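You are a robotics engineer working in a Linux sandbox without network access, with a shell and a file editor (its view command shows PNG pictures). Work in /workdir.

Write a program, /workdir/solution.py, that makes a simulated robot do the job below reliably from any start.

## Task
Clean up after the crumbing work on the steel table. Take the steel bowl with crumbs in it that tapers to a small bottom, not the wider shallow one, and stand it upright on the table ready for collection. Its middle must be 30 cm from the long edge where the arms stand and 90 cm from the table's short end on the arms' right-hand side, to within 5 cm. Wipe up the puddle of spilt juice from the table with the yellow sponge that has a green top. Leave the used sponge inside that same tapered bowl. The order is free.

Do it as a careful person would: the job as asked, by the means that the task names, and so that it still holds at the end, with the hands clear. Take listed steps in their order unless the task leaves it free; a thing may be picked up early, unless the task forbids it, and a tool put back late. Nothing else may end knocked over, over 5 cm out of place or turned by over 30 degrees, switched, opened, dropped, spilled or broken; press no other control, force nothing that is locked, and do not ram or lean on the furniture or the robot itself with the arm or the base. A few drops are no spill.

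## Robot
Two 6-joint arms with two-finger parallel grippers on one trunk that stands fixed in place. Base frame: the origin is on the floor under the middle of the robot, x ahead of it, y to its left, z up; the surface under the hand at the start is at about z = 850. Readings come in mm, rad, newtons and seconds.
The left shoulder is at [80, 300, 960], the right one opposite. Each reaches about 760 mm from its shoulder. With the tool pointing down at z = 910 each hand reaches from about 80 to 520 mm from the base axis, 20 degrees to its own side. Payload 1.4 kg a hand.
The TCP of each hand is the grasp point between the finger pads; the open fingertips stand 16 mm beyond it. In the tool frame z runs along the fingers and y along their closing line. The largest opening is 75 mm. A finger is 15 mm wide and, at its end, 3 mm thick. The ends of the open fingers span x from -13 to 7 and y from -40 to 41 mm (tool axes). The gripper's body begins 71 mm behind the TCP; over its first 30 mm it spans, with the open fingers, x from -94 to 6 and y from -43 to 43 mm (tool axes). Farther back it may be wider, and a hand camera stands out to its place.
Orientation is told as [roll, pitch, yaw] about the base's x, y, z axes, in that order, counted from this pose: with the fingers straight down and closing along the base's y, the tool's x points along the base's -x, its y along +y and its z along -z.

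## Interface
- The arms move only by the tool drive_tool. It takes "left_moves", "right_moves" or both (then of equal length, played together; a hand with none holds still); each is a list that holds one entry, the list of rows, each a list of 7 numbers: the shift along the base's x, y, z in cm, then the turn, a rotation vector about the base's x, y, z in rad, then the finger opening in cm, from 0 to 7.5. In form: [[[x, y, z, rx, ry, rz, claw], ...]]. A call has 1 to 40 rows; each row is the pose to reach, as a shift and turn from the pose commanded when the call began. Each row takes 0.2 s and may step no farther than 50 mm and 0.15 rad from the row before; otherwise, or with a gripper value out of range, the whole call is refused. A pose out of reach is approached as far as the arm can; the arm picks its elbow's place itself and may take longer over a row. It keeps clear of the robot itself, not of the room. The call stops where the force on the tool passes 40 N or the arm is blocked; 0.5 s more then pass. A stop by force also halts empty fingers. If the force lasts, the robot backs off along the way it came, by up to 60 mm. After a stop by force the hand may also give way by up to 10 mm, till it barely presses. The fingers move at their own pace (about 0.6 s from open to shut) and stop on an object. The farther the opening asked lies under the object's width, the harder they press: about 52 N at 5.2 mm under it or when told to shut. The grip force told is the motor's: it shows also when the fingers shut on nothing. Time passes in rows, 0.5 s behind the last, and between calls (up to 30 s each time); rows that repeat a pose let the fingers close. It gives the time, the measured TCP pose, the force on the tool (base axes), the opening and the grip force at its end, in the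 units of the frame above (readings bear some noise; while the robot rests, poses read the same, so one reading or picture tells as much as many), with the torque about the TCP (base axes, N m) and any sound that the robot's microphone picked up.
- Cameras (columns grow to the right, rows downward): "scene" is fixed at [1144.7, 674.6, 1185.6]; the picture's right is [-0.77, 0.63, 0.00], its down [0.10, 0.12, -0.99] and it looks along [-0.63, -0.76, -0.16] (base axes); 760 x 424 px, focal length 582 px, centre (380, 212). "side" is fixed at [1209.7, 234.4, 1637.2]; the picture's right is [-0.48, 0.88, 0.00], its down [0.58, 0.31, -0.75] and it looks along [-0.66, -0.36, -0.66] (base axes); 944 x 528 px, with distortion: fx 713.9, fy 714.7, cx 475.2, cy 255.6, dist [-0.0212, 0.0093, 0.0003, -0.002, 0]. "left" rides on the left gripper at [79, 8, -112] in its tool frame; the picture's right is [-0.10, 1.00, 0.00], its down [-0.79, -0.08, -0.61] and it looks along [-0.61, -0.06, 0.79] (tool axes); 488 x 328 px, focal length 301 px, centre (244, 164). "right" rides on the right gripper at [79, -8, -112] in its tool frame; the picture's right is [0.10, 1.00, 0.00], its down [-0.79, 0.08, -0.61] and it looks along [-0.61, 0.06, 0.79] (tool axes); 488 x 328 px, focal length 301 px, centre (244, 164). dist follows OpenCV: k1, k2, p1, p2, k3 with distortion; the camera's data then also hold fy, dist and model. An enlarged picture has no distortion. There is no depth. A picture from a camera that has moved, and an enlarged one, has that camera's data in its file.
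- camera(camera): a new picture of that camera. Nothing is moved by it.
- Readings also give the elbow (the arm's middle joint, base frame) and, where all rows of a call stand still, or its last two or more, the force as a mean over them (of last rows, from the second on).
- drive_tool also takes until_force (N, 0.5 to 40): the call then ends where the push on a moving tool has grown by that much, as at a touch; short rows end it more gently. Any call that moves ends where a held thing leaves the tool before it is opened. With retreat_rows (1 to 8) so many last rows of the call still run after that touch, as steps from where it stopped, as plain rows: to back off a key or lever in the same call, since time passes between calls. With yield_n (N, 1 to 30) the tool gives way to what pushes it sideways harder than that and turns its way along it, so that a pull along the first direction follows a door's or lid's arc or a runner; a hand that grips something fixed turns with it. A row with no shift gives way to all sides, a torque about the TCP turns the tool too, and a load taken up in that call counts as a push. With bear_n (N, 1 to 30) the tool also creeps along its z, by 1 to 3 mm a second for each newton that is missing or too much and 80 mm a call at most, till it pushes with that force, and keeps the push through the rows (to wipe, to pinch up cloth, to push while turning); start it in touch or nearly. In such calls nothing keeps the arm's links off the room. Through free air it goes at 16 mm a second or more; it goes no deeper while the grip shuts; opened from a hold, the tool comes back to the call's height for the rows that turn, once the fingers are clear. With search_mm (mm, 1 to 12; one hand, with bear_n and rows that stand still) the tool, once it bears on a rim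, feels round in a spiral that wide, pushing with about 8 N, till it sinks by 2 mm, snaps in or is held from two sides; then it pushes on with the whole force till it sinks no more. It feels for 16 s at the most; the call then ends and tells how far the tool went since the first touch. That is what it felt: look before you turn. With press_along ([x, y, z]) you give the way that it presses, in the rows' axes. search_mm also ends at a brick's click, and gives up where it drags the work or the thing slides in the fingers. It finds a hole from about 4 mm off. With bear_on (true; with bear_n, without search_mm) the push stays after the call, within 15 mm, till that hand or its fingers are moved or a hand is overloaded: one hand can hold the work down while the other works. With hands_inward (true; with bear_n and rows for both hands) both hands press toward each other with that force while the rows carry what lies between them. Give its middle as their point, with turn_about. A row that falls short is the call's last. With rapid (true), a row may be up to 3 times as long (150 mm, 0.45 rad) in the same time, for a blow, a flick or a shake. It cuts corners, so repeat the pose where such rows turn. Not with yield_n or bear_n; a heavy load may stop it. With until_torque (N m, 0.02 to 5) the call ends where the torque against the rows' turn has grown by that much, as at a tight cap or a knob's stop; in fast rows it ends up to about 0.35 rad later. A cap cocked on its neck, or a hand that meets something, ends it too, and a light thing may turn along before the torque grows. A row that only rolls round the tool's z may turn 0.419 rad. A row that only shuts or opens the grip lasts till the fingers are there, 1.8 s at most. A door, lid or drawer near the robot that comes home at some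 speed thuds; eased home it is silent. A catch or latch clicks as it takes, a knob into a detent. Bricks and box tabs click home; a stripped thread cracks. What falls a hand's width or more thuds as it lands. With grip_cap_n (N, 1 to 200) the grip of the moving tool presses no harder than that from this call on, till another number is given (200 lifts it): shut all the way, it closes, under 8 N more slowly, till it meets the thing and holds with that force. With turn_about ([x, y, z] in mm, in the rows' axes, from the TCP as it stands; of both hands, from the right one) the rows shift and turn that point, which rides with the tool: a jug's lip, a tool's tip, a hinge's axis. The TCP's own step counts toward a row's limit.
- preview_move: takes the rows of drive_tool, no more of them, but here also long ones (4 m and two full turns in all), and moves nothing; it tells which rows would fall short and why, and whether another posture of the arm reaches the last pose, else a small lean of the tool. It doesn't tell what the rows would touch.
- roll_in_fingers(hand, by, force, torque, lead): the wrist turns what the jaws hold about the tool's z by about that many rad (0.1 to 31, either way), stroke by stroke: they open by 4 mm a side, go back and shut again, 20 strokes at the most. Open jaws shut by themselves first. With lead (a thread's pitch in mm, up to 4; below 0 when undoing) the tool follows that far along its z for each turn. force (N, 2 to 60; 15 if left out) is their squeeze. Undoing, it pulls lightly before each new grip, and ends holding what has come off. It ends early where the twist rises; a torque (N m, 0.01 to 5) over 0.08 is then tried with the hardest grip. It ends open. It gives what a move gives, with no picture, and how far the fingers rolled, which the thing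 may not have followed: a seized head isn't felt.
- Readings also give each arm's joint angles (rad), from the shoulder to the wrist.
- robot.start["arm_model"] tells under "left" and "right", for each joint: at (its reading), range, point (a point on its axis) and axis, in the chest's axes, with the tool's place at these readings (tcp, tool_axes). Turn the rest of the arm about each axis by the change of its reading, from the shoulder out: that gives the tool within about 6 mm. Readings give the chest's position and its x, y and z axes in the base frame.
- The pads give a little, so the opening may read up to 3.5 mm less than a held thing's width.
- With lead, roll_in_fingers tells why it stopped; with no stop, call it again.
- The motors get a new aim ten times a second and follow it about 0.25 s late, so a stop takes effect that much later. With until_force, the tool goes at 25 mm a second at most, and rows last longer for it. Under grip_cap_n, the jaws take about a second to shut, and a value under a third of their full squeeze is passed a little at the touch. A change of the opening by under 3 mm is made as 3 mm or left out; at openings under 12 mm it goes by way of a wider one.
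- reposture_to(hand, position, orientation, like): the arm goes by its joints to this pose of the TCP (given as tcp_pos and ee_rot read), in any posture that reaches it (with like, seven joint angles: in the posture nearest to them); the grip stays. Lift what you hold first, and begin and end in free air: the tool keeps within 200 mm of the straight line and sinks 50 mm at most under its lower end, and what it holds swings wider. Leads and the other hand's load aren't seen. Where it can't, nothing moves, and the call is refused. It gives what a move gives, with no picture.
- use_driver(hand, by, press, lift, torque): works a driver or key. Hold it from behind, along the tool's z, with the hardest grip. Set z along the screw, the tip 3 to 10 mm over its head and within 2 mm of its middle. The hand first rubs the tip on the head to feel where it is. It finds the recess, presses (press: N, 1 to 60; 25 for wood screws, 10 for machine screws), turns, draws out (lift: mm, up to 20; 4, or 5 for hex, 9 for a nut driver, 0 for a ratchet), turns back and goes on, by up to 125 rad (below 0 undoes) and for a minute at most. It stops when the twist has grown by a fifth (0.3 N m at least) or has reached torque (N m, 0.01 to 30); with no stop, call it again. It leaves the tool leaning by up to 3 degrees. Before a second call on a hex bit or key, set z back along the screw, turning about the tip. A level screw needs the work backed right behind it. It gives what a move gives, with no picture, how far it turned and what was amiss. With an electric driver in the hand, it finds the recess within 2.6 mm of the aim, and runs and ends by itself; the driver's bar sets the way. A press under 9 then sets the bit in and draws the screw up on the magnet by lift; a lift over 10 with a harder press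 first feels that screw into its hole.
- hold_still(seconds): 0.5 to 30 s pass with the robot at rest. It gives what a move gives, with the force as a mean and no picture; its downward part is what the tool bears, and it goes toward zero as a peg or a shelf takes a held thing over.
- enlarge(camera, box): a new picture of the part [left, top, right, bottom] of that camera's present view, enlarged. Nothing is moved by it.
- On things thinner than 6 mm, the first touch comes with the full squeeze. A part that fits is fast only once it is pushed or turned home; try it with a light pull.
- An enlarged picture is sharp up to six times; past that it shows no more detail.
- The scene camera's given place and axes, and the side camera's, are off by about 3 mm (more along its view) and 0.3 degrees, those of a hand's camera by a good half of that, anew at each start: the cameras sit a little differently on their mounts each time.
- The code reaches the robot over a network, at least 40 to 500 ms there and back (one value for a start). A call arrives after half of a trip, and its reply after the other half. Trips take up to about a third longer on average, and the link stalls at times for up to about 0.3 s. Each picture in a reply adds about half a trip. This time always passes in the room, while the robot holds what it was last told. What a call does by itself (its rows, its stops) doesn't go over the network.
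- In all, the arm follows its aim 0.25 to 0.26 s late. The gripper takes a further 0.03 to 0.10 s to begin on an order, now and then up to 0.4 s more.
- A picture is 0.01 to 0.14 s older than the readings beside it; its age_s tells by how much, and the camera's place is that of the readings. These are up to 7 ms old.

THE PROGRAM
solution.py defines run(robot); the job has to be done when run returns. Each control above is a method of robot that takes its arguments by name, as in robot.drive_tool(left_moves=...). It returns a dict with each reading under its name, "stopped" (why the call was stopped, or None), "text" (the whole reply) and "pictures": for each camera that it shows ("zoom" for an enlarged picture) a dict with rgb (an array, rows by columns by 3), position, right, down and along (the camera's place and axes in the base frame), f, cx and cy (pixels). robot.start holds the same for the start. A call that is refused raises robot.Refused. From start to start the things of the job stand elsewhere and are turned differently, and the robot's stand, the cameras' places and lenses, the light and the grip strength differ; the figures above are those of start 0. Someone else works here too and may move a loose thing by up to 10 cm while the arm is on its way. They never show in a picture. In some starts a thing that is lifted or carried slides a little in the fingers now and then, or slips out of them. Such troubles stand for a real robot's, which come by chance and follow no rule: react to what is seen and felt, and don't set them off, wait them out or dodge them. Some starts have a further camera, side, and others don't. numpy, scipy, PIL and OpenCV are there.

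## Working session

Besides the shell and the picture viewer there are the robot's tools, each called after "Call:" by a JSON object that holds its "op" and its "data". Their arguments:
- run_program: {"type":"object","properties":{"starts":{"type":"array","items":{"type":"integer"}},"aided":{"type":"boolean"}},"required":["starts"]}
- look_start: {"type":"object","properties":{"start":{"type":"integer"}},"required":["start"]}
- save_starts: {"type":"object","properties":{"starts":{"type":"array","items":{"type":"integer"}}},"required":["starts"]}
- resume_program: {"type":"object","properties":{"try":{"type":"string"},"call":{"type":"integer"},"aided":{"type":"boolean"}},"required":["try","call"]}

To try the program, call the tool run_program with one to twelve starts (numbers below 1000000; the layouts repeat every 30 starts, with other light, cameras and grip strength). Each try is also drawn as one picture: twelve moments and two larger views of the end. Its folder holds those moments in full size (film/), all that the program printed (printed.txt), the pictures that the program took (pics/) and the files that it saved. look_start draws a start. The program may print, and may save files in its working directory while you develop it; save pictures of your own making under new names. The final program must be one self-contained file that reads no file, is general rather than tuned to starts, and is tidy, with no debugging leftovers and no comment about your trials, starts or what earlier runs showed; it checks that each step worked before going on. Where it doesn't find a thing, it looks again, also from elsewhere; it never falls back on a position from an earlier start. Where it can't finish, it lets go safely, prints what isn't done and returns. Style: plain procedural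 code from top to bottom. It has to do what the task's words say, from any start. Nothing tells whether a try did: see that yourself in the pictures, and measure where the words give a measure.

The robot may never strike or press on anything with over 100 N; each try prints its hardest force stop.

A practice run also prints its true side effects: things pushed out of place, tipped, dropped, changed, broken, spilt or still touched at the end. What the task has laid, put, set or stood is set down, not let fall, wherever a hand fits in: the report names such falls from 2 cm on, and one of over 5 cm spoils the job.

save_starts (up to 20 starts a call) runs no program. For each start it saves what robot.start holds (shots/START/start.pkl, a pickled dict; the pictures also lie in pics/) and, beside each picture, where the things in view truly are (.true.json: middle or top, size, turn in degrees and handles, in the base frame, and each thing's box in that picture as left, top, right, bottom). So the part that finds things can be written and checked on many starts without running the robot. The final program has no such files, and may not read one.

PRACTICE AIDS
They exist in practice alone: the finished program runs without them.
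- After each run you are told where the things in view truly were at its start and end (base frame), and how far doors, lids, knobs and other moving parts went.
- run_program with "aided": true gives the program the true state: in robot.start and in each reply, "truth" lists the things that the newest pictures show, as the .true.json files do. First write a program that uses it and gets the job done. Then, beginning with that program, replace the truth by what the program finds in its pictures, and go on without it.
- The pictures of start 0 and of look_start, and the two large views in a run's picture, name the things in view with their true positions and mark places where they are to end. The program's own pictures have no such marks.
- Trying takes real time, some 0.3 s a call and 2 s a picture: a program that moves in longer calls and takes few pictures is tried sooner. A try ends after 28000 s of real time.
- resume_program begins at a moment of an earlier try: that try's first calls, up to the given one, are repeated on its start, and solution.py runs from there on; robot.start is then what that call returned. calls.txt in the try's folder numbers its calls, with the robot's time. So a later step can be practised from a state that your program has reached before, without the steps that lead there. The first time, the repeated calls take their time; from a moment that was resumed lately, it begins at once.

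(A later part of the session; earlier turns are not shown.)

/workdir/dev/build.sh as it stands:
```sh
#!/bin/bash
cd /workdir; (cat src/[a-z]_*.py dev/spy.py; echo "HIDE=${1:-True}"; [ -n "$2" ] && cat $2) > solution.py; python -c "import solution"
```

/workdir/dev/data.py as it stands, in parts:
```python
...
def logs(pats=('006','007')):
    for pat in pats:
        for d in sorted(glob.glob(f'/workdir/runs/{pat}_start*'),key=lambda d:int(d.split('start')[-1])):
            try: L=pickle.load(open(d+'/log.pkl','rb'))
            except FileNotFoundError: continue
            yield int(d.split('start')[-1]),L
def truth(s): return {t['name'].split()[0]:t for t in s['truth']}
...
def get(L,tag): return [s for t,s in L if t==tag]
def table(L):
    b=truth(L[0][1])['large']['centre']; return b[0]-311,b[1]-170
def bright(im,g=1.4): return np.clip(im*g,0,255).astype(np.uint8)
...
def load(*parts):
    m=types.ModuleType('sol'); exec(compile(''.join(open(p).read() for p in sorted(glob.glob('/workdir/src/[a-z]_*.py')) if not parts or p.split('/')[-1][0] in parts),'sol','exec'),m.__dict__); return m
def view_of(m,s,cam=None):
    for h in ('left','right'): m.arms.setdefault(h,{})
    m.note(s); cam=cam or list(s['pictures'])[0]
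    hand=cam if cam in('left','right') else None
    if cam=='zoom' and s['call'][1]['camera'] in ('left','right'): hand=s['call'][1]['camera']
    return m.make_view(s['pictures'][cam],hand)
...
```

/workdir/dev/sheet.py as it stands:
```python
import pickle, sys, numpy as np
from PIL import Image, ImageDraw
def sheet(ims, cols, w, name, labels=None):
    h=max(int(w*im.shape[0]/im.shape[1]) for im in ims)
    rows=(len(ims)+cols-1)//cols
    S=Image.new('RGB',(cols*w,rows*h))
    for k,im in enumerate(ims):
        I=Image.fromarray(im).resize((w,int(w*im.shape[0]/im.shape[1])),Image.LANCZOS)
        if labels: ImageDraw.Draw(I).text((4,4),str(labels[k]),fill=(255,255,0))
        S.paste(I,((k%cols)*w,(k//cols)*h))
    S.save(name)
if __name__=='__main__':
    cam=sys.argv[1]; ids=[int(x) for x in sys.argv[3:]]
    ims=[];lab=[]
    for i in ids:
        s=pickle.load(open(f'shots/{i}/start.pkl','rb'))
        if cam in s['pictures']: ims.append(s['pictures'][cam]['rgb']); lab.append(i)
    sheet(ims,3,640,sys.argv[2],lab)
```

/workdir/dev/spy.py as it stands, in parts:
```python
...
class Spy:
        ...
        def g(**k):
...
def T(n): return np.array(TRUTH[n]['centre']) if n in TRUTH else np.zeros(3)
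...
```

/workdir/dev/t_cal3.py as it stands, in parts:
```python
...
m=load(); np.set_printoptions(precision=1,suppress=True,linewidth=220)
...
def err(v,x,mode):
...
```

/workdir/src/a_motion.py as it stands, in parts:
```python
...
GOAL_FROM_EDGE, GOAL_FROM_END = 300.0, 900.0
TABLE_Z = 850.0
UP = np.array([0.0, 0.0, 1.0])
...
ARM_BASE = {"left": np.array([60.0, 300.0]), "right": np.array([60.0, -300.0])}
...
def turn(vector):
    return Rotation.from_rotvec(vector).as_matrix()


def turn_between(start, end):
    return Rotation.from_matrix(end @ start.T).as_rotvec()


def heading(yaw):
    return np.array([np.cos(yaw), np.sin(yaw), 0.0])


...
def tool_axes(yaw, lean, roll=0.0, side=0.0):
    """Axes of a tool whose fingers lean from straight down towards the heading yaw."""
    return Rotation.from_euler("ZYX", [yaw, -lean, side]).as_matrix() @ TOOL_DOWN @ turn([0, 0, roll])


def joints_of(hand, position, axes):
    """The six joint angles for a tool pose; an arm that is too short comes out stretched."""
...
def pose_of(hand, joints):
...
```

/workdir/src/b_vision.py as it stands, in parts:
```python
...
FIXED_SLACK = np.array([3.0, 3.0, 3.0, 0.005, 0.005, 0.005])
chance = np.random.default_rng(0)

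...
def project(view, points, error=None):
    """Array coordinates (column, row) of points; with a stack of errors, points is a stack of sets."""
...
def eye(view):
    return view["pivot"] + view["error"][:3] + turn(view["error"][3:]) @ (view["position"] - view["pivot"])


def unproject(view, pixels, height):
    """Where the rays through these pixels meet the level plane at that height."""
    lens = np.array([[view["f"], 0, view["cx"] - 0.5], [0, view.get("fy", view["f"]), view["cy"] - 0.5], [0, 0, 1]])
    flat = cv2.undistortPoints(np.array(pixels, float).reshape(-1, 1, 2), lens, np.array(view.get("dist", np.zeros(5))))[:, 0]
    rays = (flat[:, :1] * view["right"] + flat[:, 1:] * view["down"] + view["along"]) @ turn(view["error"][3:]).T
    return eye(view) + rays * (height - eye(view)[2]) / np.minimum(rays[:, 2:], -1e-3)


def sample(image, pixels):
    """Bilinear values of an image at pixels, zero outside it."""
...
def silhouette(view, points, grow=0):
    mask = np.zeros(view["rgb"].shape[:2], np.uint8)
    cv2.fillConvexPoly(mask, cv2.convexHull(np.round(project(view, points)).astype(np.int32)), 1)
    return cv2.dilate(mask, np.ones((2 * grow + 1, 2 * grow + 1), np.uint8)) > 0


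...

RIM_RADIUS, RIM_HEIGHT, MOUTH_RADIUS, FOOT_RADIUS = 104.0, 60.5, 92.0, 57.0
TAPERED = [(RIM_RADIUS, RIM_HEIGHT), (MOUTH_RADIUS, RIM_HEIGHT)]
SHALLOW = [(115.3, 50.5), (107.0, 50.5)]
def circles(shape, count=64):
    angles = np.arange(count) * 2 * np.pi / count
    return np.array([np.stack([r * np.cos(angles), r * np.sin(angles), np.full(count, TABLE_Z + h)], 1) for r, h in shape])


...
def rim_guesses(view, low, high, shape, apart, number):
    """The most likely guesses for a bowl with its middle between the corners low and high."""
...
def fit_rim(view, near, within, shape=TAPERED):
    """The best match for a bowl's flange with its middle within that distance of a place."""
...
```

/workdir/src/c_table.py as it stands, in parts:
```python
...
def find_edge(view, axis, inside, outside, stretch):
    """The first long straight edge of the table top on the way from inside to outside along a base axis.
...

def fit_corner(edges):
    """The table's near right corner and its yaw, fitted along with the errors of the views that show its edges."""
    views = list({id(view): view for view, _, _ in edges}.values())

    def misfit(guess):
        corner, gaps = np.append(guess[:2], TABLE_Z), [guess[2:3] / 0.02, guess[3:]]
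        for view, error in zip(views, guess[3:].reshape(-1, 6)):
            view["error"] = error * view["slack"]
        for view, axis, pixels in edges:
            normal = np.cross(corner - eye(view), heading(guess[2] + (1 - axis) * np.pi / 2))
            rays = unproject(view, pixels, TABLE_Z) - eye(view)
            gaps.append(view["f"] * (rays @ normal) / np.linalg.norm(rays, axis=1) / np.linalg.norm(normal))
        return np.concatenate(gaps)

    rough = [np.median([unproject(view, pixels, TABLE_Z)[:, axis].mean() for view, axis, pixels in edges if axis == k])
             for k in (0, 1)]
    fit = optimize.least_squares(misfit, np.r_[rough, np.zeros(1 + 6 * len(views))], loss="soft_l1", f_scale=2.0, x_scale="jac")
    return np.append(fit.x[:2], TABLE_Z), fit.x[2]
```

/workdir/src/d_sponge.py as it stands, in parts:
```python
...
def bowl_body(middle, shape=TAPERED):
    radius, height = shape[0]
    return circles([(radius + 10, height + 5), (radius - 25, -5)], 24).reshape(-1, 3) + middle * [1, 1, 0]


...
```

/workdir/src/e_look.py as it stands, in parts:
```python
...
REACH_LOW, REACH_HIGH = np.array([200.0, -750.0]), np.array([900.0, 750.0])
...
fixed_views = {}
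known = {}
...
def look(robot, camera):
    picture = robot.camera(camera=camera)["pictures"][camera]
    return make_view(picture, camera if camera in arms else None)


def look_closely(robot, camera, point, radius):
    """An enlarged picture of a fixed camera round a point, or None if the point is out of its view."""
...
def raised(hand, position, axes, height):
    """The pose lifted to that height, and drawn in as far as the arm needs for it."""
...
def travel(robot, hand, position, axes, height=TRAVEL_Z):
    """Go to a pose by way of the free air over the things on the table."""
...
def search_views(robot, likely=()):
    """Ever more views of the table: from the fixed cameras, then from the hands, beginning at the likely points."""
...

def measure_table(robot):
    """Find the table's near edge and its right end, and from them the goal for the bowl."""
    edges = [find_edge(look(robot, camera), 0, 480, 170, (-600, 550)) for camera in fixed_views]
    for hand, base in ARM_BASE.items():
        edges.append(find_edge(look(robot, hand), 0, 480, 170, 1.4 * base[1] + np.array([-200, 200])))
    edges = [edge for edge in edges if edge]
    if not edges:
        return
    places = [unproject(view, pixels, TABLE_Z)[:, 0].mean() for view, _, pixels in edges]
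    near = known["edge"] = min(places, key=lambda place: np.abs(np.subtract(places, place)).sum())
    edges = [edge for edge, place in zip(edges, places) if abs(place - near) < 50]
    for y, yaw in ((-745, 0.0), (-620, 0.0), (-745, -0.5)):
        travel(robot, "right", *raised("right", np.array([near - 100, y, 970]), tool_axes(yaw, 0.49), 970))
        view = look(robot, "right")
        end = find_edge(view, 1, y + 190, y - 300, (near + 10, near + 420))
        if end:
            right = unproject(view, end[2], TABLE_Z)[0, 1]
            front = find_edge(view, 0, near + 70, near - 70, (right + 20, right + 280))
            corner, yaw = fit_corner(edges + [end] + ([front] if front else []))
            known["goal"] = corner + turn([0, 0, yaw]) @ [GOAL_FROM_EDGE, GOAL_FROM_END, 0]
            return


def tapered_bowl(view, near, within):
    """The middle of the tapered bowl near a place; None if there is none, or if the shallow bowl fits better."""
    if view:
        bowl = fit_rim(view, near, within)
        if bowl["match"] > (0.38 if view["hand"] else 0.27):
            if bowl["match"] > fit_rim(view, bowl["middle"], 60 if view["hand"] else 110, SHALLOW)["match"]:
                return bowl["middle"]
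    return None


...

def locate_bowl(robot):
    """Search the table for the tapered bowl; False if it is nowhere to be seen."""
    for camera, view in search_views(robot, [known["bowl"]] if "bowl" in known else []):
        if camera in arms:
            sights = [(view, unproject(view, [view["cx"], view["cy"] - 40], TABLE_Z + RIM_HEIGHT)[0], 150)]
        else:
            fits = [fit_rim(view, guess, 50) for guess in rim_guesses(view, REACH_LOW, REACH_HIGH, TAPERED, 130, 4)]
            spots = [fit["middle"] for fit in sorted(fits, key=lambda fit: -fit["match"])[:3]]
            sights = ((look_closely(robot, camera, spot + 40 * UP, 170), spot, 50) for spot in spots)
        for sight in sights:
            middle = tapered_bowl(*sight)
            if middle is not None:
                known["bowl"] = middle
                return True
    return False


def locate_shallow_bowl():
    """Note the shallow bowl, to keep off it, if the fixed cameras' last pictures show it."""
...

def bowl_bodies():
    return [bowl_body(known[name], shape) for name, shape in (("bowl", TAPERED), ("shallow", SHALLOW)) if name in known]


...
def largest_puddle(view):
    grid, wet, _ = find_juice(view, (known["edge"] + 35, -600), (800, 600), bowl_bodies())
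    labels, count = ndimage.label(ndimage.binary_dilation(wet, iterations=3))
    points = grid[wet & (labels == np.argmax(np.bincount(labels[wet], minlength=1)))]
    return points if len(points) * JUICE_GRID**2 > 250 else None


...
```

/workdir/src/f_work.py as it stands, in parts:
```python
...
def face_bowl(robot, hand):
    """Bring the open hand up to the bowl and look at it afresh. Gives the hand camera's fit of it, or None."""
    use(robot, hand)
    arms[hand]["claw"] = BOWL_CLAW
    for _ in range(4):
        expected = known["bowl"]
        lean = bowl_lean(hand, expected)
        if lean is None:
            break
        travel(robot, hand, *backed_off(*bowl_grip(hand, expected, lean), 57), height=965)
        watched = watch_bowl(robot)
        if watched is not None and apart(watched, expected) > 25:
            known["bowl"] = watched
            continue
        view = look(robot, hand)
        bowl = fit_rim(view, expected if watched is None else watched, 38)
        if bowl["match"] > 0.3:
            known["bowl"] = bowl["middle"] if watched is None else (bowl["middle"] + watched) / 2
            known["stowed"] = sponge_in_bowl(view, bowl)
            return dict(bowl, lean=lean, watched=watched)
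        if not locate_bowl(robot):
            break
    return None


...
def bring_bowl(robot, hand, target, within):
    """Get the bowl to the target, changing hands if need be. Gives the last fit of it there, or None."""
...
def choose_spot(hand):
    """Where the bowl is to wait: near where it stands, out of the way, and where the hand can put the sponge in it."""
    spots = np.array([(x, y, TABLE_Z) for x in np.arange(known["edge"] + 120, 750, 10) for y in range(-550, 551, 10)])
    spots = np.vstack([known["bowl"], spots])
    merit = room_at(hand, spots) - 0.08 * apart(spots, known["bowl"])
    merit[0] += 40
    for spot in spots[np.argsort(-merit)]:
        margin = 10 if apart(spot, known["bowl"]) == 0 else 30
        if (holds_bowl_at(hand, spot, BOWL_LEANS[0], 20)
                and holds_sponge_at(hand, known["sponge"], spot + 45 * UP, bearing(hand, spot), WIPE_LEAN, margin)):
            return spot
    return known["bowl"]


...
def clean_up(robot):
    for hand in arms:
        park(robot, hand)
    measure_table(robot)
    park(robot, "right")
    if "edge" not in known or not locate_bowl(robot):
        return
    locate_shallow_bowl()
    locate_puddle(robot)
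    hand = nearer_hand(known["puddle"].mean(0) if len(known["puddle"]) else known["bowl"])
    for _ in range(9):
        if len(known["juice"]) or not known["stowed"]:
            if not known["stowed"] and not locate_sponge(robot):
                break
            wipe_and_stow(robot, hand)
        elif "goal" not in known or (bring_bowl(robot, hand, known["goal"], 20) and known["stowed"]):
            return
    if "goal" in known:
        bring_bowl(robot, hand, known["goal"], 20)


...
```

```bash
cd /workdir/dev && cat > t_cal4.py <<'E'
exec(open('t_cal3.py').read().split('for mode in')[0])
for mode,noise,use in [('none',[5,5,5,.05,.05,.05],'12'),('none',[5,5,5,.05,.05,.05],'2'),('none',[5,5,5,.05,.05,.05],'1'),('joint',[2,2,2,.005,.005,.005],'12'),('radial',[2,2,2,.005,.005,.005],'12'),('radial',[3,3,3,.012,.012,.012],'12'),('mixed3',[3,3,3,.012,.012,.012],'12'),('mixed3',[3,3,3,.012,.012,.012],'2')]:
  C=[]
  for st,E,R,ed,fixed,bw in D:
    ed=[ed[0]]+(ed[1:3] if '1' in use else [])+(ed[3:5] if '2' in use else [])
    ed=[e for e in ed+fixed if e]; views=list({id(e[0]):e[0] for e in ed}.values())
    def f(y):
        x=y[3:]; g=[x,y[2:3]/0.02]
        for k,v in enumerate(views):
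            v['error']=(err(v,x[:6]*[.6,.6,.6,1,1,1] if mode!='joint' else x[:6],mode) if mode!='none' else 0)+np.array(noise)*x[6+6*k:12+6*k] if v['hand']=='right' else v['slack']*x[6+6*k:12+6*k]
        for v,axis,px in ed:
            n=np.cross(np.array([*y[:2],850])-m.eye(v),m.heading(y[2]+(1-axis)*np.pi/2)); r=m.unproject(v,px,850)-m.eye(v)
            g.append(v['f']*(r@n)/np.linalg.norm(r,axis=1)/np.linalg.norm(n)/1.0)
        return np.concatenate(g)
    r=optimize.least_squares(f,np.r_[E,R,0,np.zeros(6+6*len(views))],loss='soft_l1',f_scale=2,x_scale='jac')
    C.append(r.x[:2]+(m.turn([0,0,r.x[2]])@[300,900,0])[:2]-(E+300,R+900))
  C=np.array(C); print(mode,use,noise[0],'\n x',C[:,0].round().astype(int),'\n y',C[:,1].round().astype(int),np.sqrt((C**2).mean(0)))
E
python t_cal4.py
```

```text
none 12 5 
 x [-11  -2  -2  -1   0   3   1  -1  -4   0   2  -1  -4  -3   2   2   1  -6] 
 y [ 22 -22   0  -4 -37  -2  -9 -23 -28 -10  -5  24   4   5  -4  -3 -19 -14] [ 3.7 16.8]
none 2 5 
 x [-13  -2  -3   0   2   3   1  -1  -3   0   1  -1  -4  -3   2   2   2  -6] 
 y [ 17 -20  -1  -4 -31  -2  -8 -22 -26  -9  -4  19   3   5  -5  -1 -16 -14] [ 3.9 14.6]
none 1 5 
 x [-12  -2  -2   1   1   3   1  -1  -5  -1   2  -3  -4  -3   1   2   1  -6] 
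 y [ 26 -25   0  -5 -43  -3 -10 -26 -30 -11  -7  35   4  26  -3  -5 -24 -16] [ 3.8 20.8]
joint 12 2 
 x [ -5  -8  -1   0  -6   7   2  -6 -10  -6  -1   7  -1   1   0   2  -3  -7] 
 y [ -2 -12  -9  -1 -13  -8 -14  -7  -6  -5 -13  -9  -8  -4  -4  -6  -6  -9] [5.2 8.3]
radial 12 2 
 x [-9 -3 -2 -1 -1  2  1 -2 -6 -2  0  0 -2 -1  1 -1 -1 -6] 
 y [ 14 -17  -5  -4 -29  -6  -7 -11 -19 -10  -9  14   0   5  -5  -1 -14  -8] [ 3.2 12.1]
radial 12 3 
 x [-10  -3  -2   0  -1   3   1  -2  -5  -2   0   0  -2  -1   1   1   0  -6] 
 y [ 16 -18  -4  -4 -30  -6  -8 -12 -21 -10  -8  15   0   5  -5  -3 -16  -8] [ 3.4 12.9]
mixed3 12 3 
 x [-10  -3  -2   0   0   3   1  -2  -6  -3   0  -1  -3  -1   1   1   0  -6] 
 y [ 17 -20  -4  -2 -28  -2  -9 -15 -24 -11  -6  18   3   6  -5  -1 -16  -9] [ 3.5 13.5]
mixed3 2 3 
 x [-11  -3  -3   0   1   4   1  -2  -5  -2  -1  -1  -3  -1   1   3   0  -6] 
 y [ 17 -19  -3  -2 -28  -2  -9 -14 -25 -11  -4  18   3   6  -5  -2 -16  -8] [ 3.7 13.4]
```

```bash
cd /workdir/dev && python - <<'E'
s=open('t_cal4.py').read()
a=s.index('for mode,noise,use in'); b=s.index('\n',a)
s=s[:a]+"for mode,noise,use,pr in eval(sys.argv[1]):\n  noise=[noise]*3+[noise/400]*3"+s[b:]
s=s.replace("if mode!='joint' else x[:6]","if mode!='joint' else x[:6]*np.array(pr)/.06").replace("print(mode,use,noise[0]","print(mode,use,noise[0],pr").replace("np.sqrt((C**2).mean(0))","C.mean(0),C.std(0)")
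open('t_cal4.py','w').write(s)
E
python t_cal4.py "[('joint',2,'2',.06),('joint',2,'1',.06),('joint',2,'12',.03),('joint',1,'12',.03),('joint',2,'12',[.013,.03,.035,.05,.02,.03]),('joint',2,'12',[.013,.015,.015,.05,.02,.03]),('joint',2,'2',[.013,.03,.035,.05,.02,.03]),('joint',3,'12',[.013,.03,.035,.05,.02,.03]),('joint',2,'12',[.013,.005,.005,.05,.02,.03])]"
```

```text
joint 2 2 0.06 
 x [-7 -7 -1  0 -4  6  2 -6 -9 -6 -1  6 -1  2  0  5 -2 -8] 
 y [ -2  -3  -4   0  -3  -8 -14  -8  -5  -6  -5  -8  -7  -2  -6  -3  -6 -11] [-1.8 -5.7] [4.7 3.3]
joint 1 2 0.06 
 x [ -7  -7   0   1  -3   6   2  -6 -10  -7   0   4  -1  -1  -1   4  -1  -7] 
 y [  3 -10  -9  -6 -14 -15 -14  -8  -5  -4 -12   7 -10 169  -2  -4 -13 -14] [-2.   2.2] [ 4.5 41. ]
joint 12 2 0.03 
 x [ -2  -8  -2  -1  -8   5   2  -5 -11  -5   0   8  -1   2   1   0  -4  -6] 
 y [  0 -10  -8  -2 -14 -10 -12  -8  -7  -6 -11  -4  -7  -2  -4  -2  -8 -12] [-1.9 -7.1] [4.6 3.9]
joint 12 1 0.03 
 x [ -1  -9  -2  -1  -9   5   2  -5 -11  -5  -1   9  -2   2   1  -1  -4  -6] 
 y [  0 -13 -10  -2 -16  -9 -12  -7  -7  -6 -13  -6  -8  -3  -4  -2  -7 -12] [-2.1 -7.5] [4.9 4.3]
joint 12 2 [0.013, 0.03, 0.035, 0.05, 0.02, 0.03] 
 x [ -1  -8  -1  -1  -8   5   2  -5 -11  -5   0   9  -2   3   1   0  -4  -7] 
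 y [  3 -10  -9   0 -14  -6 -11  -6  -8  -5  -9  -1  -1  -2  -4   0  -8  -7] [-2.  -5.4] [4.9 4.4]
joint 12 2 [0.013, 0.015, 0.015, 0.05, 0.02, 0.03] 
 x [ -1  -9  -2  -1  -9   4   2  -5 -11  -5  -1   9  -2   2   1  -1  -4  -6] 
 y [  4 -12  -7   0 -17  -6 -11  -8 -12  -7  -9   0  -1   0  -4  -1 -10  -8] [-2.1 -6. ] [4.8 5.3]
joint 2 2 [0.013, 0.03, 0.035, 0.05, 0.02, 0.03] 
 x [ -4  -8  -1  -1  -6   5   2  -5 -10  -5  -1   8  -2   3   1   3  -3  -7] 
 y [  6  -7  -6   0 -14  -6 -11  -7 -11  -5  -4   1   0  -1  -4  -3  -9  -6] [-1.7 -4.9] [4.7 4.7]
joint 12 3 [0.013, 0.03, 0.035, 0.05, 0.02, 0.03] 
 x [ -2  -8  -1  -1  -7   5   2  -5 -11  -5   0   9  -1   2   1   1  -4  -7] 
 y [  4  -9  -7  -1 -14  -7 -11  -7  -8  -4  -8   0  -1  -2  -4  -2  -9  -7] [-1.9 -5.4] [4.8 4.4]
joint 12 2 [0.013, 0.005, 0.005, 0.05, 0.02, 0.03] 
 x [ -1  -9  -2  -2  -9   4   2  -5 -11  -5  -1   9  -2   2   1  -1  -4  -6] 
 y [  6 -13  -6   0 -19  -6 -11  -9 -16  -9  -9   1  -1   1  -5  -1 -12  -8] [-2.1 -6.5] [4.9 6.4]
```

```bash
cd /workdir/dev && cat > t_sh2.py <<'E'
from data import *
m=load()
for st,L in logs(['006','007','009']):
    E,R=table(L); o=[]
    for tag,s in L:
        if tag in('corner2',) or (tag.startswith('measure_table') and s['right_tcp_pos'][1]<-550 and 'right' in s['pictures']):
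            v=view_of(m,s); t=np.array(truth(L[0][1])['large']['centre']); t0=time.time()
            F=[m.fit_rim(v,g,40,m.SHALLOW) for g in m.rim_guesses(v,(E+100,R+100),(E+550,R+500),m.SHALLOW,60,5)]
            F.sort(key=lambda f:-f['match'])
            o.append(' '.join(f"{(f['middle']-t)[:2].round().astype(int)} {f['match']:.2f}" for f in F[:3])+f' {time.time()-t0:.1f}')
    print(st,' | '.join(o))
E
python t_sh2.py
```

```text
0 [14  5] 0.29 [198  72] 0.26 [-28  -5] 0.25 2.0
1 [ -9 -12] 0.43 [ -7 -11] 0.40 [ 52 -34] 0.21 1.8
2 [59 11] 0.30 [75 18] 0.29 [35 10] 0.27 1.9
3 [19 13] 0.34 [65 24] 0.32 [-2  3] 0.28 1.9
4 [-13  -3] 0.39 [-1 -2] 0.36 [19  1] 0.30 2.0
5 [250  48] 0.39 [221  75] 0.34 [215  24] 0.33 2.1
6 [24  3] 0.34 [24  3] 0.34 [46  9] 0.32 2.0
7 [47  8] 0.38 [33  3] 0.36 [-120  -31] 0.21 1.9
8 [ 11 -33] 0.31 [ 11 -34] 0.31 [ 44 -43] 0.25 2.0
9 [18 -4] 0.28 [70  7] 0.25 [69  7] 0.25 2.2
10 [ 1 -8] 0.34 [ 2 -7] 0.34 [43  2] 0.28 2.0
11 [146  30] 0.24 [35  9] 0.22 [9 0] 0.21 2.0
12 [129  67] 0.37 [233  49] 0.34 [-18  11] 0.30 2.0
13 [-20  -1] 0.26 [-35  -4] 0.20 [-122  -23] 0.13 2.0
14 [ 3 -5] 0.36 [ 4 -5] 0.36 [41  2] 0.28 2.0
15 [170  26] 0.35 [ -1 -31] 0.29 [ -4 -33] 0.28 2.0
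16 [15 -7] 0.29 [35 -2] 0.28 [107  17] 0.22 1.8
17 [13 10] 0.37 [10  6] 0.34 [219  78] 0.28 1.9
0 [-12  19] 0.27 [56 38] 0.25 [58 39] 0.25 1.9
1 [208 -19] 0.43 [194 -18] 0.42 [225 -10] 0.42 1.9 | [194 -31] 0.46 [211 -29] 0.46 [279 -33] 0.44 1.9
2 [214  19] 0.38 [192  17] 0.37 [ 9 -1] 0.37 2.1
3 [-9  6] 0.31 [-7  6] 0.31 [144  27] 0.27 1.9
```

```bash
cd /workdir/dev && cat > t_sh3.py <<'E'
from data import *
m=load(); ims=[]; lab=[]
for st,L in logs():
    s=get(L,'scene')[0]; v=view_of(m,s); T=truth(L[0][1]); t=np.array(T['large']['centre'])
    m.known.clear(); m.known['bowl']=np.array(T['tapered']['centre']); m.fixed_views.clear(); m.fixed_views['scene']=v
    m.locate_shallow_bowl()
    px=m.project(v,m.circles(m.SHALLOW)[0]+t*[1,1,0]); vis=(m.sample(v['free'],px)>.5).mean()
    f=m.fit_rim(v,t,20,m.SHALLOW)
    print(st,f'visible {vis:.2f} true match {f["match"]:.2f}',(m.known['shallow']-t)[:2] if 'shallow' in m.known else None)
    ims.append(bright(v['rgb'])); lab.append(st)
sheet(ims,5,320,'/workdir/view/a.png',lab)
E
python t_sh3.py
```

```text
0 visible 1.00 true match 0.35 [5.9 4.6]
1 visible 0.44 true match 0.36 None
2 visible 0.55 true match 0.40 [7.1 7.9]
3 visible 1.00 true match 0.38 [10.1  8.5]
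4 visible 1.00 true match 0.36 [2.3 4.7]
5 visible 0.56 true match 0.37 [12.5  8.6]
6 visible 1.00 true match 0.43 [-4.5 12.3]
7 visible 1.00 true match 0.38 [-3.   6.8]
8 visible 1.00 true match 0.39 [-7.3  3.4]
9 visible 1.00 true match 0.43 [11.1 10.5]
10 visible 0.52 true match 0.43 [ 2.3 -2.1]
11 visible 0.39 true match 0.35 [-1.8  0.1]
12 visible 0.61 true match 0.40 [2.4 5.9]
13 visible 1.00 true match 0.40 [7.9 8.3]
14 visible 1.00 true match 0.42 [ 2.8 12.4]
15 visible 1.00 true match 0.43 [4.6 3. ]
16 visible 1.00 true match 0.39 [14.7  2.5]
17 visible 1.00 true match 0.36 [5.9 6.1]
```

View /workdir/view/a.png

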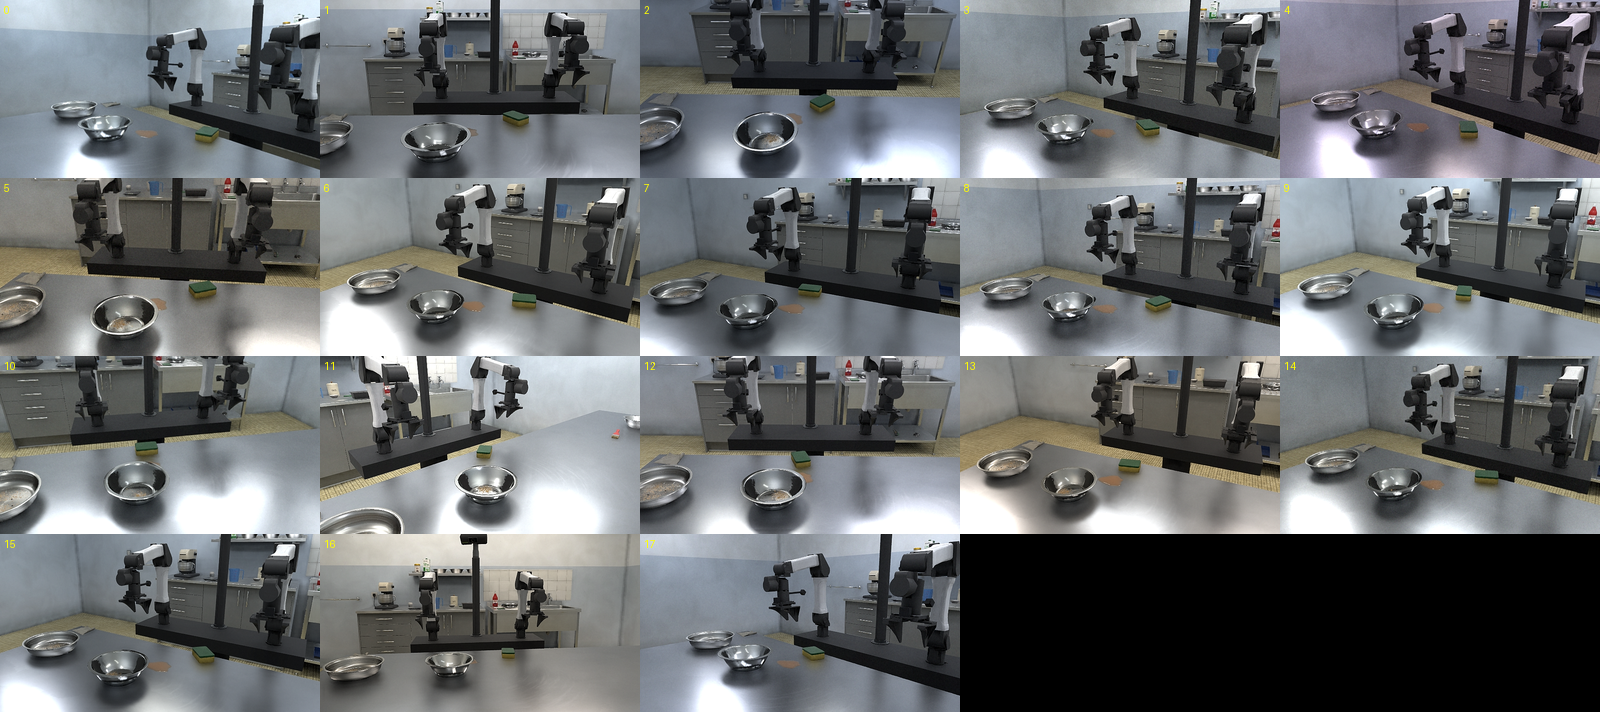

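```bash
cd /workdir && python - <<'E'
def sub(p,a,b,new):
    s=open(p).read(); i=s.index(a); j=s.index(b,i) if b else len(s); open(p,'w').write(s[:i]+new+s[j:])
def rep(p,a,b):
    s=open(p).read(); assert s.count(a)==1,(p,a,s.count(a)); open(p,'w').write(s.replace(a,b))
sub('src/c_table.py','def fit_corner',None,'''def joint_error(view, offsets):
    """The error of a hand's view if the arm's joints truly stand that far from their readings."""
    joints = joints_of(view["hand"], view["pivot"], view["axes"])
    (position, axes), (true_position, true_axes) = pose_of(view["hand"], joints), pose_of(view["hand"], joints + offsets)
    return np.r_[true_position - position, turn_between(axes, true_axes)]


def fit_corner(edges):
    """The table's near right corner and its yaw, fitted along with the errors of the views that show its edges."""
    views = list({id(view): view for view, _, _ in edges}.values())

    def misfit(guess):
        corner, gaps = np.append(guess[:2], TABLE_Z), [guess[2:3] / 0.02, guess[3:]]
        offsets = dict(zip(ARM_BASE, guess[3:15].reshape(2, 6) * JOINT_SLACK))
        for view, error in zip(views, guess[15:].reshape(-1, 6)):
            view["error"] = error * FIXED_SLACK + (joint_error(view, offsets[view["hand"]]) if view["hand"] else 0)
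        for view, axis, pixels in edges:
            normal = np.cross(corner - eye(view), heading(guess[2] + (1 - axis) * np.pi / 2))
            rays = unproject(view, pixels, TABLE_Z) - eye(view)
            gaps.append(view["f"] * (rays @ normal) / np.linalg.norm(rays, axis=1) / np.linalg.norm(normal))
        return np.concatenate(gaps)

    rough = [np.median([edge_place(edge) for edge in edges if edge[1] == axis]) for axis in (0, 1)]
    fit = optimize.least_squares(misfit, np.r_[rough, np.zeros(13 + 6 * len(views))], loss="soft_l1", f_scale=2.0, x_scale="jac")
    return np.append(fit.x[:2], TABLE_Z), fit.x[2]
''')
rep('src/c_table.py','def joint_error','''def edge_place(edge):
    view, axis, pixels = edge
    return unproject(view, pixels, TABLE_Z)[0, axis] if axis else unproject(view, pixels, TABLE_Z)[:, axis].mean()


def agreeing(edges):
    """The largest group among several sightings of one edge that put it in about the same place."""
    edges = [edge for edge in edges if edge]
    groups = [[other for other in edges if abs(edge_place(other) - edge_place(edge)) < 50] for edge in edges]
    return max(groups, key=len, default=[])


def joint_error''')
rep('src/c_table.py','''    view, axis, pixels = edge
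    return unproject(view, pixels, TABLE_Z)[0, axis] if axis else unproject(view, pixels, TABLE_Z)[:, axis].mean()
''','''    view, axis, pixels = edge
    return np.median(unproject(view, np.linspace(*pixels, 3), TABLE_Z)[:, axis])
''')
rep('src/b_vision.py','chance = np','JOINT_SLACK = np.array([0.02, 0.04, 0.045, 0.06, 0.03, 0.04])\nchance = np')
rep('src/b_vision.py','RIM_RADIUS, RIM_HEIGHT, MOUTH_RADIUS, FOOT_RADIUS = 104.0, 60.5, 92.0, 57.0','RIM_RADIUS, RIM_HEIGHT, MOUTH_RADIUS = 104.0, 60.5, 92.0')
sub('src/e_look.py','def measure_table','def tapered_bowl','''def measure_table(robot):
    """Find the table's near edge and its right end, and from them the goal for the bowl."""
    fronts = [find_edge(look(robot, camera), 0, 480, 170, (-600, 550)) for camera in fixed_views]
    for hand, base in ARM_BASE.items():
        fronts.append(find_edge(look(robot, hand), 0, 480, 170, 1.4 * base[1] + np.array([-200, 200])))
    fronts, ends = agreeing(fronts), []
    if not fronts:
        return
    near = known["edge"] = np.median([edge_place(edge) for edge in fronts])
    for back, y, yaw in ((70, -680, -0.45), (100, -745, -0.1), (100, -620, -0.1), (90, -720, -0.8), (50, -560, -0.45)):
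        travel(robot, "right", *raised("right", np.array([near - back, y, 975]), tool_axes(yaw, 0.47), 975))
        ends.append(find_edge(look(robot, "right"), 1, y + 150, y - 300, (near + 10, near + 420)))
        if len(agreeing(ends)) > 1:
            break
    ends = agreeing(ends)
    for end in ends:
        fronts.append(find_edge(end[0], 0, near + 70, near - 70, edge_place(end) + np.array([20, 300])))
    if ends:
        corner, yaw = fit_corner(ends + [edge for edge in fronts if edge])
        known["edge"], known["goal"] = corner[0], corner + turn([0, 0, yaw]) @ [GOAL_FROM_EDGE, GOAL_FROM_END, 0]


''')
sub('src/e_look.py','def locate_bowl','def bowl_bodies','''def likely_rims(view, shape, number):
    """Fits of a bowl's flange, best first, anywhere in a fixed camera's view or in the middle of a hand's."""
    if view["hand"]:
        return [fit_rim(view, unproject(view, [view["cx"], view["cy"] - 40], TABLE_Z + RIM_HEIGHT)[0], 150, shape)]
    fits = [fit_rim(view, guess, 50, shape) for guess in rim_guesses(view, REACH_LOW, REACH_HIGH, shape, 110, number)]
    return sorted(fits, key=lambda fit: -fit["match"])


def locate_bowl(robot):
    """Search the table for the tapered bowl; False if it is nowhere to be seen."""
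    for camera, view in search_views(robot, [known["bowl"]] if "bowl" in known else []):
        for fit in likely_rims(view, TAPERED, 5)[:3]:
            closer = view if view["hand"] else look_closely(robot, camera, fit["middle"] + 40 * UP, 170)
            middle = tapered_bowl(closer, fit["middle"], 50)
            if middle is not None:
                known["bowl"] = middle
                return True
    return False


def locate_shallow_bowl(robot):
    """Search the table for the shallow bowl, in order to keep off it."""
    for _, view in search_views(robot, [known["bowl"] + (0, y, 0) for y in (-380, 380)]):
        view["free"] &= ~silhouette(view, bowl_body(known["bowl"]), 3)
        best = likely_rims(view, SHALLOW, 12)[0]
        if best["match"] > (0.34 if view["hand"] else 0.24):
            known["shallow"] = best["middle"]
            return


''')
rep('src/e_look.py','labels, count = ndimage.label(ndimage.binary_dilation(wet','labels, _ = ndimage.label(ndimage.binary_dilation(wet')
rep('src/f_work.py','locate_shallow_bowl()','locate_shallow_bowl(robot)')
rep('src/f_work.py','else watched, 38)','else watched, 40)')
rep('src/f_work.py','known["edge"] + 120, 750','known["edge"] + 140, 750')
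rep('src/f_work.py','''(bring_bowl(robot, hand, known["goal"], 20) and''','''(bring_bowl(robot, hand, known["goal"], 15) and''')
E
cat > dev/t_sh3.py <<'E'
from data import *
m=load()
for st,L in logs():
  for tag in ('scene','scene2'):
    s=get(L,tag)[0]; v=view_of(m,s); T=truth(s); t=np.array(truth(L[0][1])['large']['centre']); t0=time.time()
    v['free']&=~m.silhouette(v,m.bowl_body(np.array(T['tapered']['centre'])),3)
    F=m.likely_rims(v,m.SHALLOW,12)
    print(st,' '.join(f"{(f['middle']-t)[:2].round().astype(int)} {f['match']:.2f}" for f in F[:3]),round(time.time()-t0),end=' | ')
  print()
E
cd dev; python t_sh3.py
```

```text
0 [6 5] 0.35 [21 36] 0.30 [-15 -71] 0.27 5 | 0 [6 5] 0.35 [6 5] 0.35 [ 55 234] 0.29 5 | 
1 [-13  -5] 0.36 [-445  496] 0.20 [-451  745] 0.19 5 | 1 [-10  -4] 0.36 [-447  501] 0.21 [-451  744] 0.19 5 | 
2 [6 8] 0.40 [144 417] 0.17 [-426 1293] 0.17 5 | 2 [6 8] 0.42 [-367  -66] 0.17 [-432 -105] 0.16 5 | 
3 [10  9] 0.39 [ -6 -36] 0.33 [ 73 156] 0.24 5 | 3 [10  9] 0.38 [-35 -85] 0.32 [23 35] 0.31 4 | 
4 [2 4] 0.36 [15 39] 0.32 [ 66 181] 0.24 5 | 4 [3 6] 0.36 [14 35] 0.32 [ 65 177] 0.23 4 | 
5 [12  8] 0.37 [44 29] 0.26 [-420  411] 0.16 5 | 5 [12  8] 0.38 [69 25] 0.24 [41 58] 0.18 4 | 
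6 [-4 12] 0.43 [ 66 148] 0.31 [ -36 -209] 0.19 4 | 6 [-5 12] 0.43 [ 66 149] 0.31 [ 94 547] 0.20 4 | 
7 [-3  7] 0.38 [ 75 147] 0.26 [-289 -226] 0.16 3 | 7 [-3  7] 0.38 [17 38] 0.28 [27 39] 0.28 4 | 
8 [-7  4] 0.39 [-19 -29] 0.32 [ 78 173] 0.25 4 | 8 [-7  3] 0.39 [ 73 163] 0.26 [ 37 -36] 0.18 4 | 
9 [11 10] 0.43 [ 81 144] 0.29 [163 483] 0.21 4 | 9 [11 10] 0.44 [ 79 141] 0.30 [-44 -39] 0.21 4 | 
10 [ 2 -2] 0.43 [119  34] 0.28 [221 221] 0.18 5 | 10 [ 1 -3] 0.45 [112  35] 0.27 [220 223] 0.17 4 | 
11 [-4  1] 0.35 [ 88 339] 0.23 [-201   32] 0.19 3 | 11 [-3  0] 0.35 [ 82 331] 0.24 [-199   37] 0.18 3 | 
12 [3 6] 0.40 [59 12] 0.29 [-335 -143] 0.19 4 | 12 [2 6] 0.41 [61 12] 0.28 [-478 1031] 0.17 4 | 
13 [8 8] 0.40 [ 76 130] 0.25 [144 441] 0.25 4 | 13 [8 8] 0.41 [ 77 131] 0.26 [ 98 484] 0.20 4 | 
14 [ 3 12] 0.42 [ 73 159] 0.24 [ 62 119] 0.21 4 | 14 [ 3 13] 0.42 [ 72 156] 0.24 [ 57 115] 0.24 5 | 
15 [4 3] 0.43 [36 39] 0.32 [32 53] 0.31 5 | 15 [5 3] 0.43 [ 85 155] 0.27 [-127 -150] 0.19 5 | 
16 [15  2] 0.39 [32 13] 0.33 [-396  451] 0.26 4 | 16 [15  3] 0.40 [-393  449] 0.26 [192  50] 0.24 4 | 
17 [ -46 -123] 0.36 [6 6] 0.36 [10 19] 0.33 4 | 17 [6 6] 0.36 [24 42] 0.30 [21 37] 0.30 4 | 
```

```bash
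cd /workdir && cat > dev/ed.py <<'E'
def sub(p,a,b,new):
    p='/workdir/src/'+p; s=open(p).read(); i=s.index(a); j=s.index(b,i) if b else len(s); open(p,'w').write(s[:i]+new+s[j:])
def rep(p,a,b):
    p='/workdir/src/'+p; s=open(p).read(); assert s.count(a)==1,(p,a,s.count(a)); open(p,'w').write(s.replace(a,b))
E
cd dev && python - <<'E'
from ed import *
sub('e_look.py','def locate_shallow_bowl','def bowl_bodies','''def locate_shallow_bowl(robot):
    """Search the table for the shallow bowl, in order to keep off it."""
    other = bowl_body(known["bowl"])
    for camera, view in search_views(robot, [known["bowl"] + (0, y, 0) for y in (-380, 380)]):
        view["free"] &= ~silhouette(view, other, 3)
        best = likely_rims(view, SHALLOW, 12)[0]
        closer = None if view["hand"] else look_closely(robot, camera, best["middle"] + 40 * UP, 200)
        if closer:
            closer["free"] &= ~silhouette(closer, other, 3)
            best = fit_rim(closer, best["middle"], 130, SHALLOW)
        if best["match"] > (0.34 if view["hand"] else 0.24):
            known["shallow"] = best["middle"]
            return


''')
E
cd ..; dev/build.sh True
```

```text
(no output)
```

Call:
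{"op": "run_program", "data": {"starts": [4,5,6,7,8,9,10,11], "aided": true}}

```text
start 4: the program ran to its end; ended at 160 s after 89 calls; force stops 0; side effects: none; picture: runs/010_start4/film.png
truly, at the start (base frame, mm): tapered steel bowl middle [671.0, -230.0, 880.0], turned -90.0 degrees; steel table top [930.0, 50.0, 850.0], turned -90.0 degrees; sponge middle [434.0, 36.0, 866.0]; large shallow steel bowl middle [641.0, -630.0, 875.0], turned -90.0 degrees; wiping rag middle [400.0, -720.0, 855.0], its own corners [[365.0, -792.0, 852.0], [336.0, -774.0, 851.0], [331.0, -749.0, 860.0], [409.0, -797.0, 851.0]], 30% lying open
truly, at the end (base frame, mm): tapered steel bowl middle [624.0, 82.0, 880.0], turned -70.0 degrees; steel table top [930.0, 50.0, 850.0], turned -90.0 degrees; sponge middle [629.0, 77.0, 868.0]; wiping rag middle [400.0, -720.0, 855.0], its own corners [[365.0, -792.0, 852.0], [336.0, -774.0, 851.0], [331.0, -749.0, 860.0], [409.0, -797.0, 851.0]], 30% lying open; large shallow steel bowl middle [641.0, -630.0, 875.0], turned -90.0 degrees
The job is done. cpu 17s stops 0

start 5: the program ran to its end; ended at 210 s after 102 calls; force stops 0; side effects: none; picture: runs/010_start5/film.png
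truly, at the start (base frame, mm): tapered steel bowl middle [617.0, -119.0, 880.0], turned 173.0 degrees; steel table top [880.0, 150.0, 850.0], turned -90.0 degrees; sponge middle [374.0, 131.0, 866.0]; large shallow steel bowl middle [591.0, -530.0, 875.0], turned -90.0 degrees; wiping rag middle [350.0, -620.0, 855.0], its own corners [[315.0, -692.0, 852.0], [286.0, -674.0, 851.0], [281.0, -649.0, 860.0], [359.0, -697.0, 851.0]], 30% lying open
truly, at the end (base frame, mm): tapered steel bowl middle [584.0, 202.0, 880.0], turned -163.0 degrees; steel table top [880.0, 150.0, 850.0], turned -90.0 degrees; sponge middle [589.0, 207.0, 868.0]; wiping rag middle [350.0, -620.0, 855.0], its own corners [[315.0, -692.0, 852.0], [286.0, -674.0, 851.0], [281.0, -649.0, 860.0], [359.0, -697.0, 851.0]], 30% lying open; large shallow steel bowl middle [591.0, -530.0, 875.0], turned -90.0 degrees
The job is done. cpu 18s stops 0

start 6: the program ran to its end; ended at 187 s after 86 calls; force stops 0; side effects: none; picture: runs/010_start6/film.png
truly, at the start (base frame, mm): tapered steel bowl middle [614.0, -169.0, 880.0], turned 23.0 degrees; steel table top [880.0, 100.0, 850.0], turned -90.0 degrees; sponge middle [348.0, 66.0, 866.0]; large shallow steel bowl middle [591.0, -580.0, 875.0], turned -90.0 degrees; wiping rag middle [350.0, -670.0, 855.0], its own corners [[315.0, -742.0, 852.0], [286.0, -724.0, 851.0], [281.0, -699.0, 860.0], [359.0, -747.0, 851.0]], 30% lying open
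truly, at the end (base frame, mm): tapered steel bowl middle [585.0, 147.0, 880.0], turned 49.0 degrees; steel table top [880.0, 100.0, 850.0], turned -90.0 degrees; sponge middle [583.0, 151.0, 868.0]; wiping rag middle [350.0, -670.0, 855.0], its own corners [[315.0, -742.0, 852.0], [286.0, -724.0, 851.0], [281.0, -699.0, 860.0], [359.0, -747.0, 851.0]], 30% lying open; large shallow steel bowl middle [591.0, -580.0, 875.0], turned -90.0 degrees
The job is done. cpu 16s stops 0

start 7: the program ran to its end; ended at 178 s after 95 calls; force stops 0; side effects: none; picture: runs/010_start7/film.png
truly, at the start (base frame, mm): tapered steel bowl middle [629.0, -196.0, 880.0], turned -6.0 degrees; steel table top [880.0, 100.0, 850.0], turned -90.0 degrees; sponge middle [315.0, -92.0, 866.0]; large shallow steel bowl middle [591.0, -580.0, 875.0], turned -90.0 degrees; wiping rag middle [350.0, -670.0, 855.0], its own corners [[315.0, -742.0, 852.0], [286.0, -724.0, 851.0], [281.0, -699.0, 860.0], [359.0, -747.0, 851.0]], 30% lying open
truly, at the end (base frame, mm): tapered steel bowl middle [572.0, 138.0, 880.0], turned 15.0 degrees; steel table top [880.0, 100.0, 850.0], turned -90.0 degrees; sponge middle [579.0, 132.0, 868.0]; wiping rag middle [350.0, -670.0, 855.0], its own corners [[315.0, -742.0, 852.0], [286.0, -724.0, 851.0], [281.0, -699.0, 860.0], [359.0, -747.0, 851.0]], 30% lying open; large shallow steel bowl middle [591.0, -580.0, 875.0], turned -90.0 degrees
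The job is done. cpu 18s stops 0

start 8: the program ran to its end; ended at 172 s after 89 calls; force stops 0; side effects: none; picture: runs/010_start8/film.png
truly, at the start (base frame, mm): tapered steel bowl middle [653.0, -232.0, 880.0], turned 151.0 degrees; sponge middle [402.0, 29.0, 866.0]; large shallow steel bowl middle [641.0, -630.0, 875.0], turned -90.0 degrees; wiping rag middle [400.0, -720.0, 855.0], its own corners [[365.0, -792.0, 852.0], [336.0, -774.0, 851.0], [331.0, -749.0, 860.0], [409.0, -797.0, 851.0]], 30% lying open
truly, at the end (base frame, mm): tapered steel bowl middle [629.0, 85.0, 880.0], turned 170.0 degrees; sponge middle [635.0, 74.0, 869.0]; wiping rag middle [400.0, -720.0, 855.0], its own corners [[365.0, -792.0, 852.0], [336.0, -774.0, 851.0], [331.0, -749.0, 860.0], [409.0, -797.0, 851.0]], 30% lying open; large shallow steel bowl middle [641.0, -630.0, 875.0], turned -90.0 degrees
The job is done. cpu 17s stops 0

start 9: the program ran to its end; ended at 203 s after 99 calls; force stops 0; side effects: none; picture: runs/010_start9/film.png
truly, at the start (base frame, mm): tapered steel bowl middle [678.0, -163.0, 880.0], turned 26.0 degrees; steel table top [930.0, 100.0, 850.0], turned -90.0 degrees; sponge middle [371.0, -30.0, 866.0]; wiping rag middle [400.0, -670.0, 855.0], its own corners [[365.0, -742.0, 852.0], [336.0, -724.0, 851.0], [331.0, -699.0, 860.0], [409.0, -747.0, 851.0]], 30% lying open; large shallow steel bowl middle [641.0, -580.0, 875.0], turned -90.0 degrees
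truly, at the end (base frame, mm): tapered steel bowl middle [628.0, 141.0, 880.0], turned 50.0 degrees; steel table top [930.0, 100.0, 850.0], turned -90.0 degrees; sponge middle [633.0, 148.0, 869.0]; wiping rag middle [400.0, -670.0, 855.0], its own corners [[365.0, -742.0, 852.0], [336.0, -724.0, 851.0], [331.0, -699.0, 860.0], [409.0, -747.0, 851.0]], 30% lying open; large shallow steel bowl middle [641.0, -580.0, 875.0], turned -90.0 degrees
The job is done. cpu 18s stops 0

start 10: the program ran to its end; ended at 202 s after 101 calls; force stops 0; side effects: none; picture: runs/010_start10/film.png
truly, at the start (base frame, mm): tapered steel bowl middle [676.0, -166.0, 880.0], turned -57.0 degrees; steel table top [930.0, 100.0, 850.0], turned -90.0 degrees; sponge middle [400.0, -91.0, 866.0]; wiping rag middle [400.0, -670.0, 855.0], its own corners [[365.0, -742.0, 852.0], [336.0, -724.0, 851.0], [331.0, -699.0, 860.0], [409.0, -747.0, 851.0]], 30% lying open; large shallow steel bowl middle [641.0, -580.0, 875.0], turned -90.0 degrees
truly, at the end (base frame, mm): tapered steel bowl middle [627.0, 148.0, 880.0], turned -30.0 degrees; steel table top [930.0, 100.0, 850.0], turned -90.0 degrees; sponge middle [634.0, 150.0, 868.0]; wiping rag middle [400.0, -670.0, 855.0], its own corners [[365.0, -742.0, 852.0], [336.0, -724.0, 851.0], [331.0, -699.0, 860.0], [409.0, -747.0, 851.0]], 30% lying open; large shallow steel bowl middle [641.0, -580.0, 875.0], turned -90.0 degrees
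The job is done. cpu 17s stops 0

start 11: the program ran to its end; ended at 215 s after 95 calls; force stops 0; side effects: none; picture: runs/010_start11/film.png
truly, at the start (base frame, mm): tapered steel bowl middle [659.0, -177.0, 880.0], turned 70.0 degrees; steel table top [930.0, 100.0, 850.0], turned -90.0 degrees; sponge middle [402.0, 57.0, 866.0]; wiping rag middle [400.0, -670.0, 855.0], its own corners [[365.0, -742.0, 852.0], [336.0, -724.0, 851.0], [331.0, -699.0, 860.0], [409.0, -747.0, 851.0]], 30% lying open; large shallow steel bowl middle [641.0, -580.0, 875.0], turned -90.0 degrees
truly, at the end (base frame, mm): tapered steel bowl middle [640.0, 161.0, 880.0], turned 104.0 degrees; steel table top [930.0, 100.0, 850.0], turned -90.0 degrees; sponge middle [636.0, 169.0, 868.0]; wiping rag middle [400.0, -670.0, 855.0], its own corners [[365.0, -742.0, 852.0], [336.0, -724.0, 851.0], [331.0, -699.0, 860.0], [409.0, -747.0, 851.0]], 30% lying open; large shallow steel bowl middle [641.0, -580.0, 875.0], turned -90.0 degrees
The job is done. cpu 18s stops 0
```

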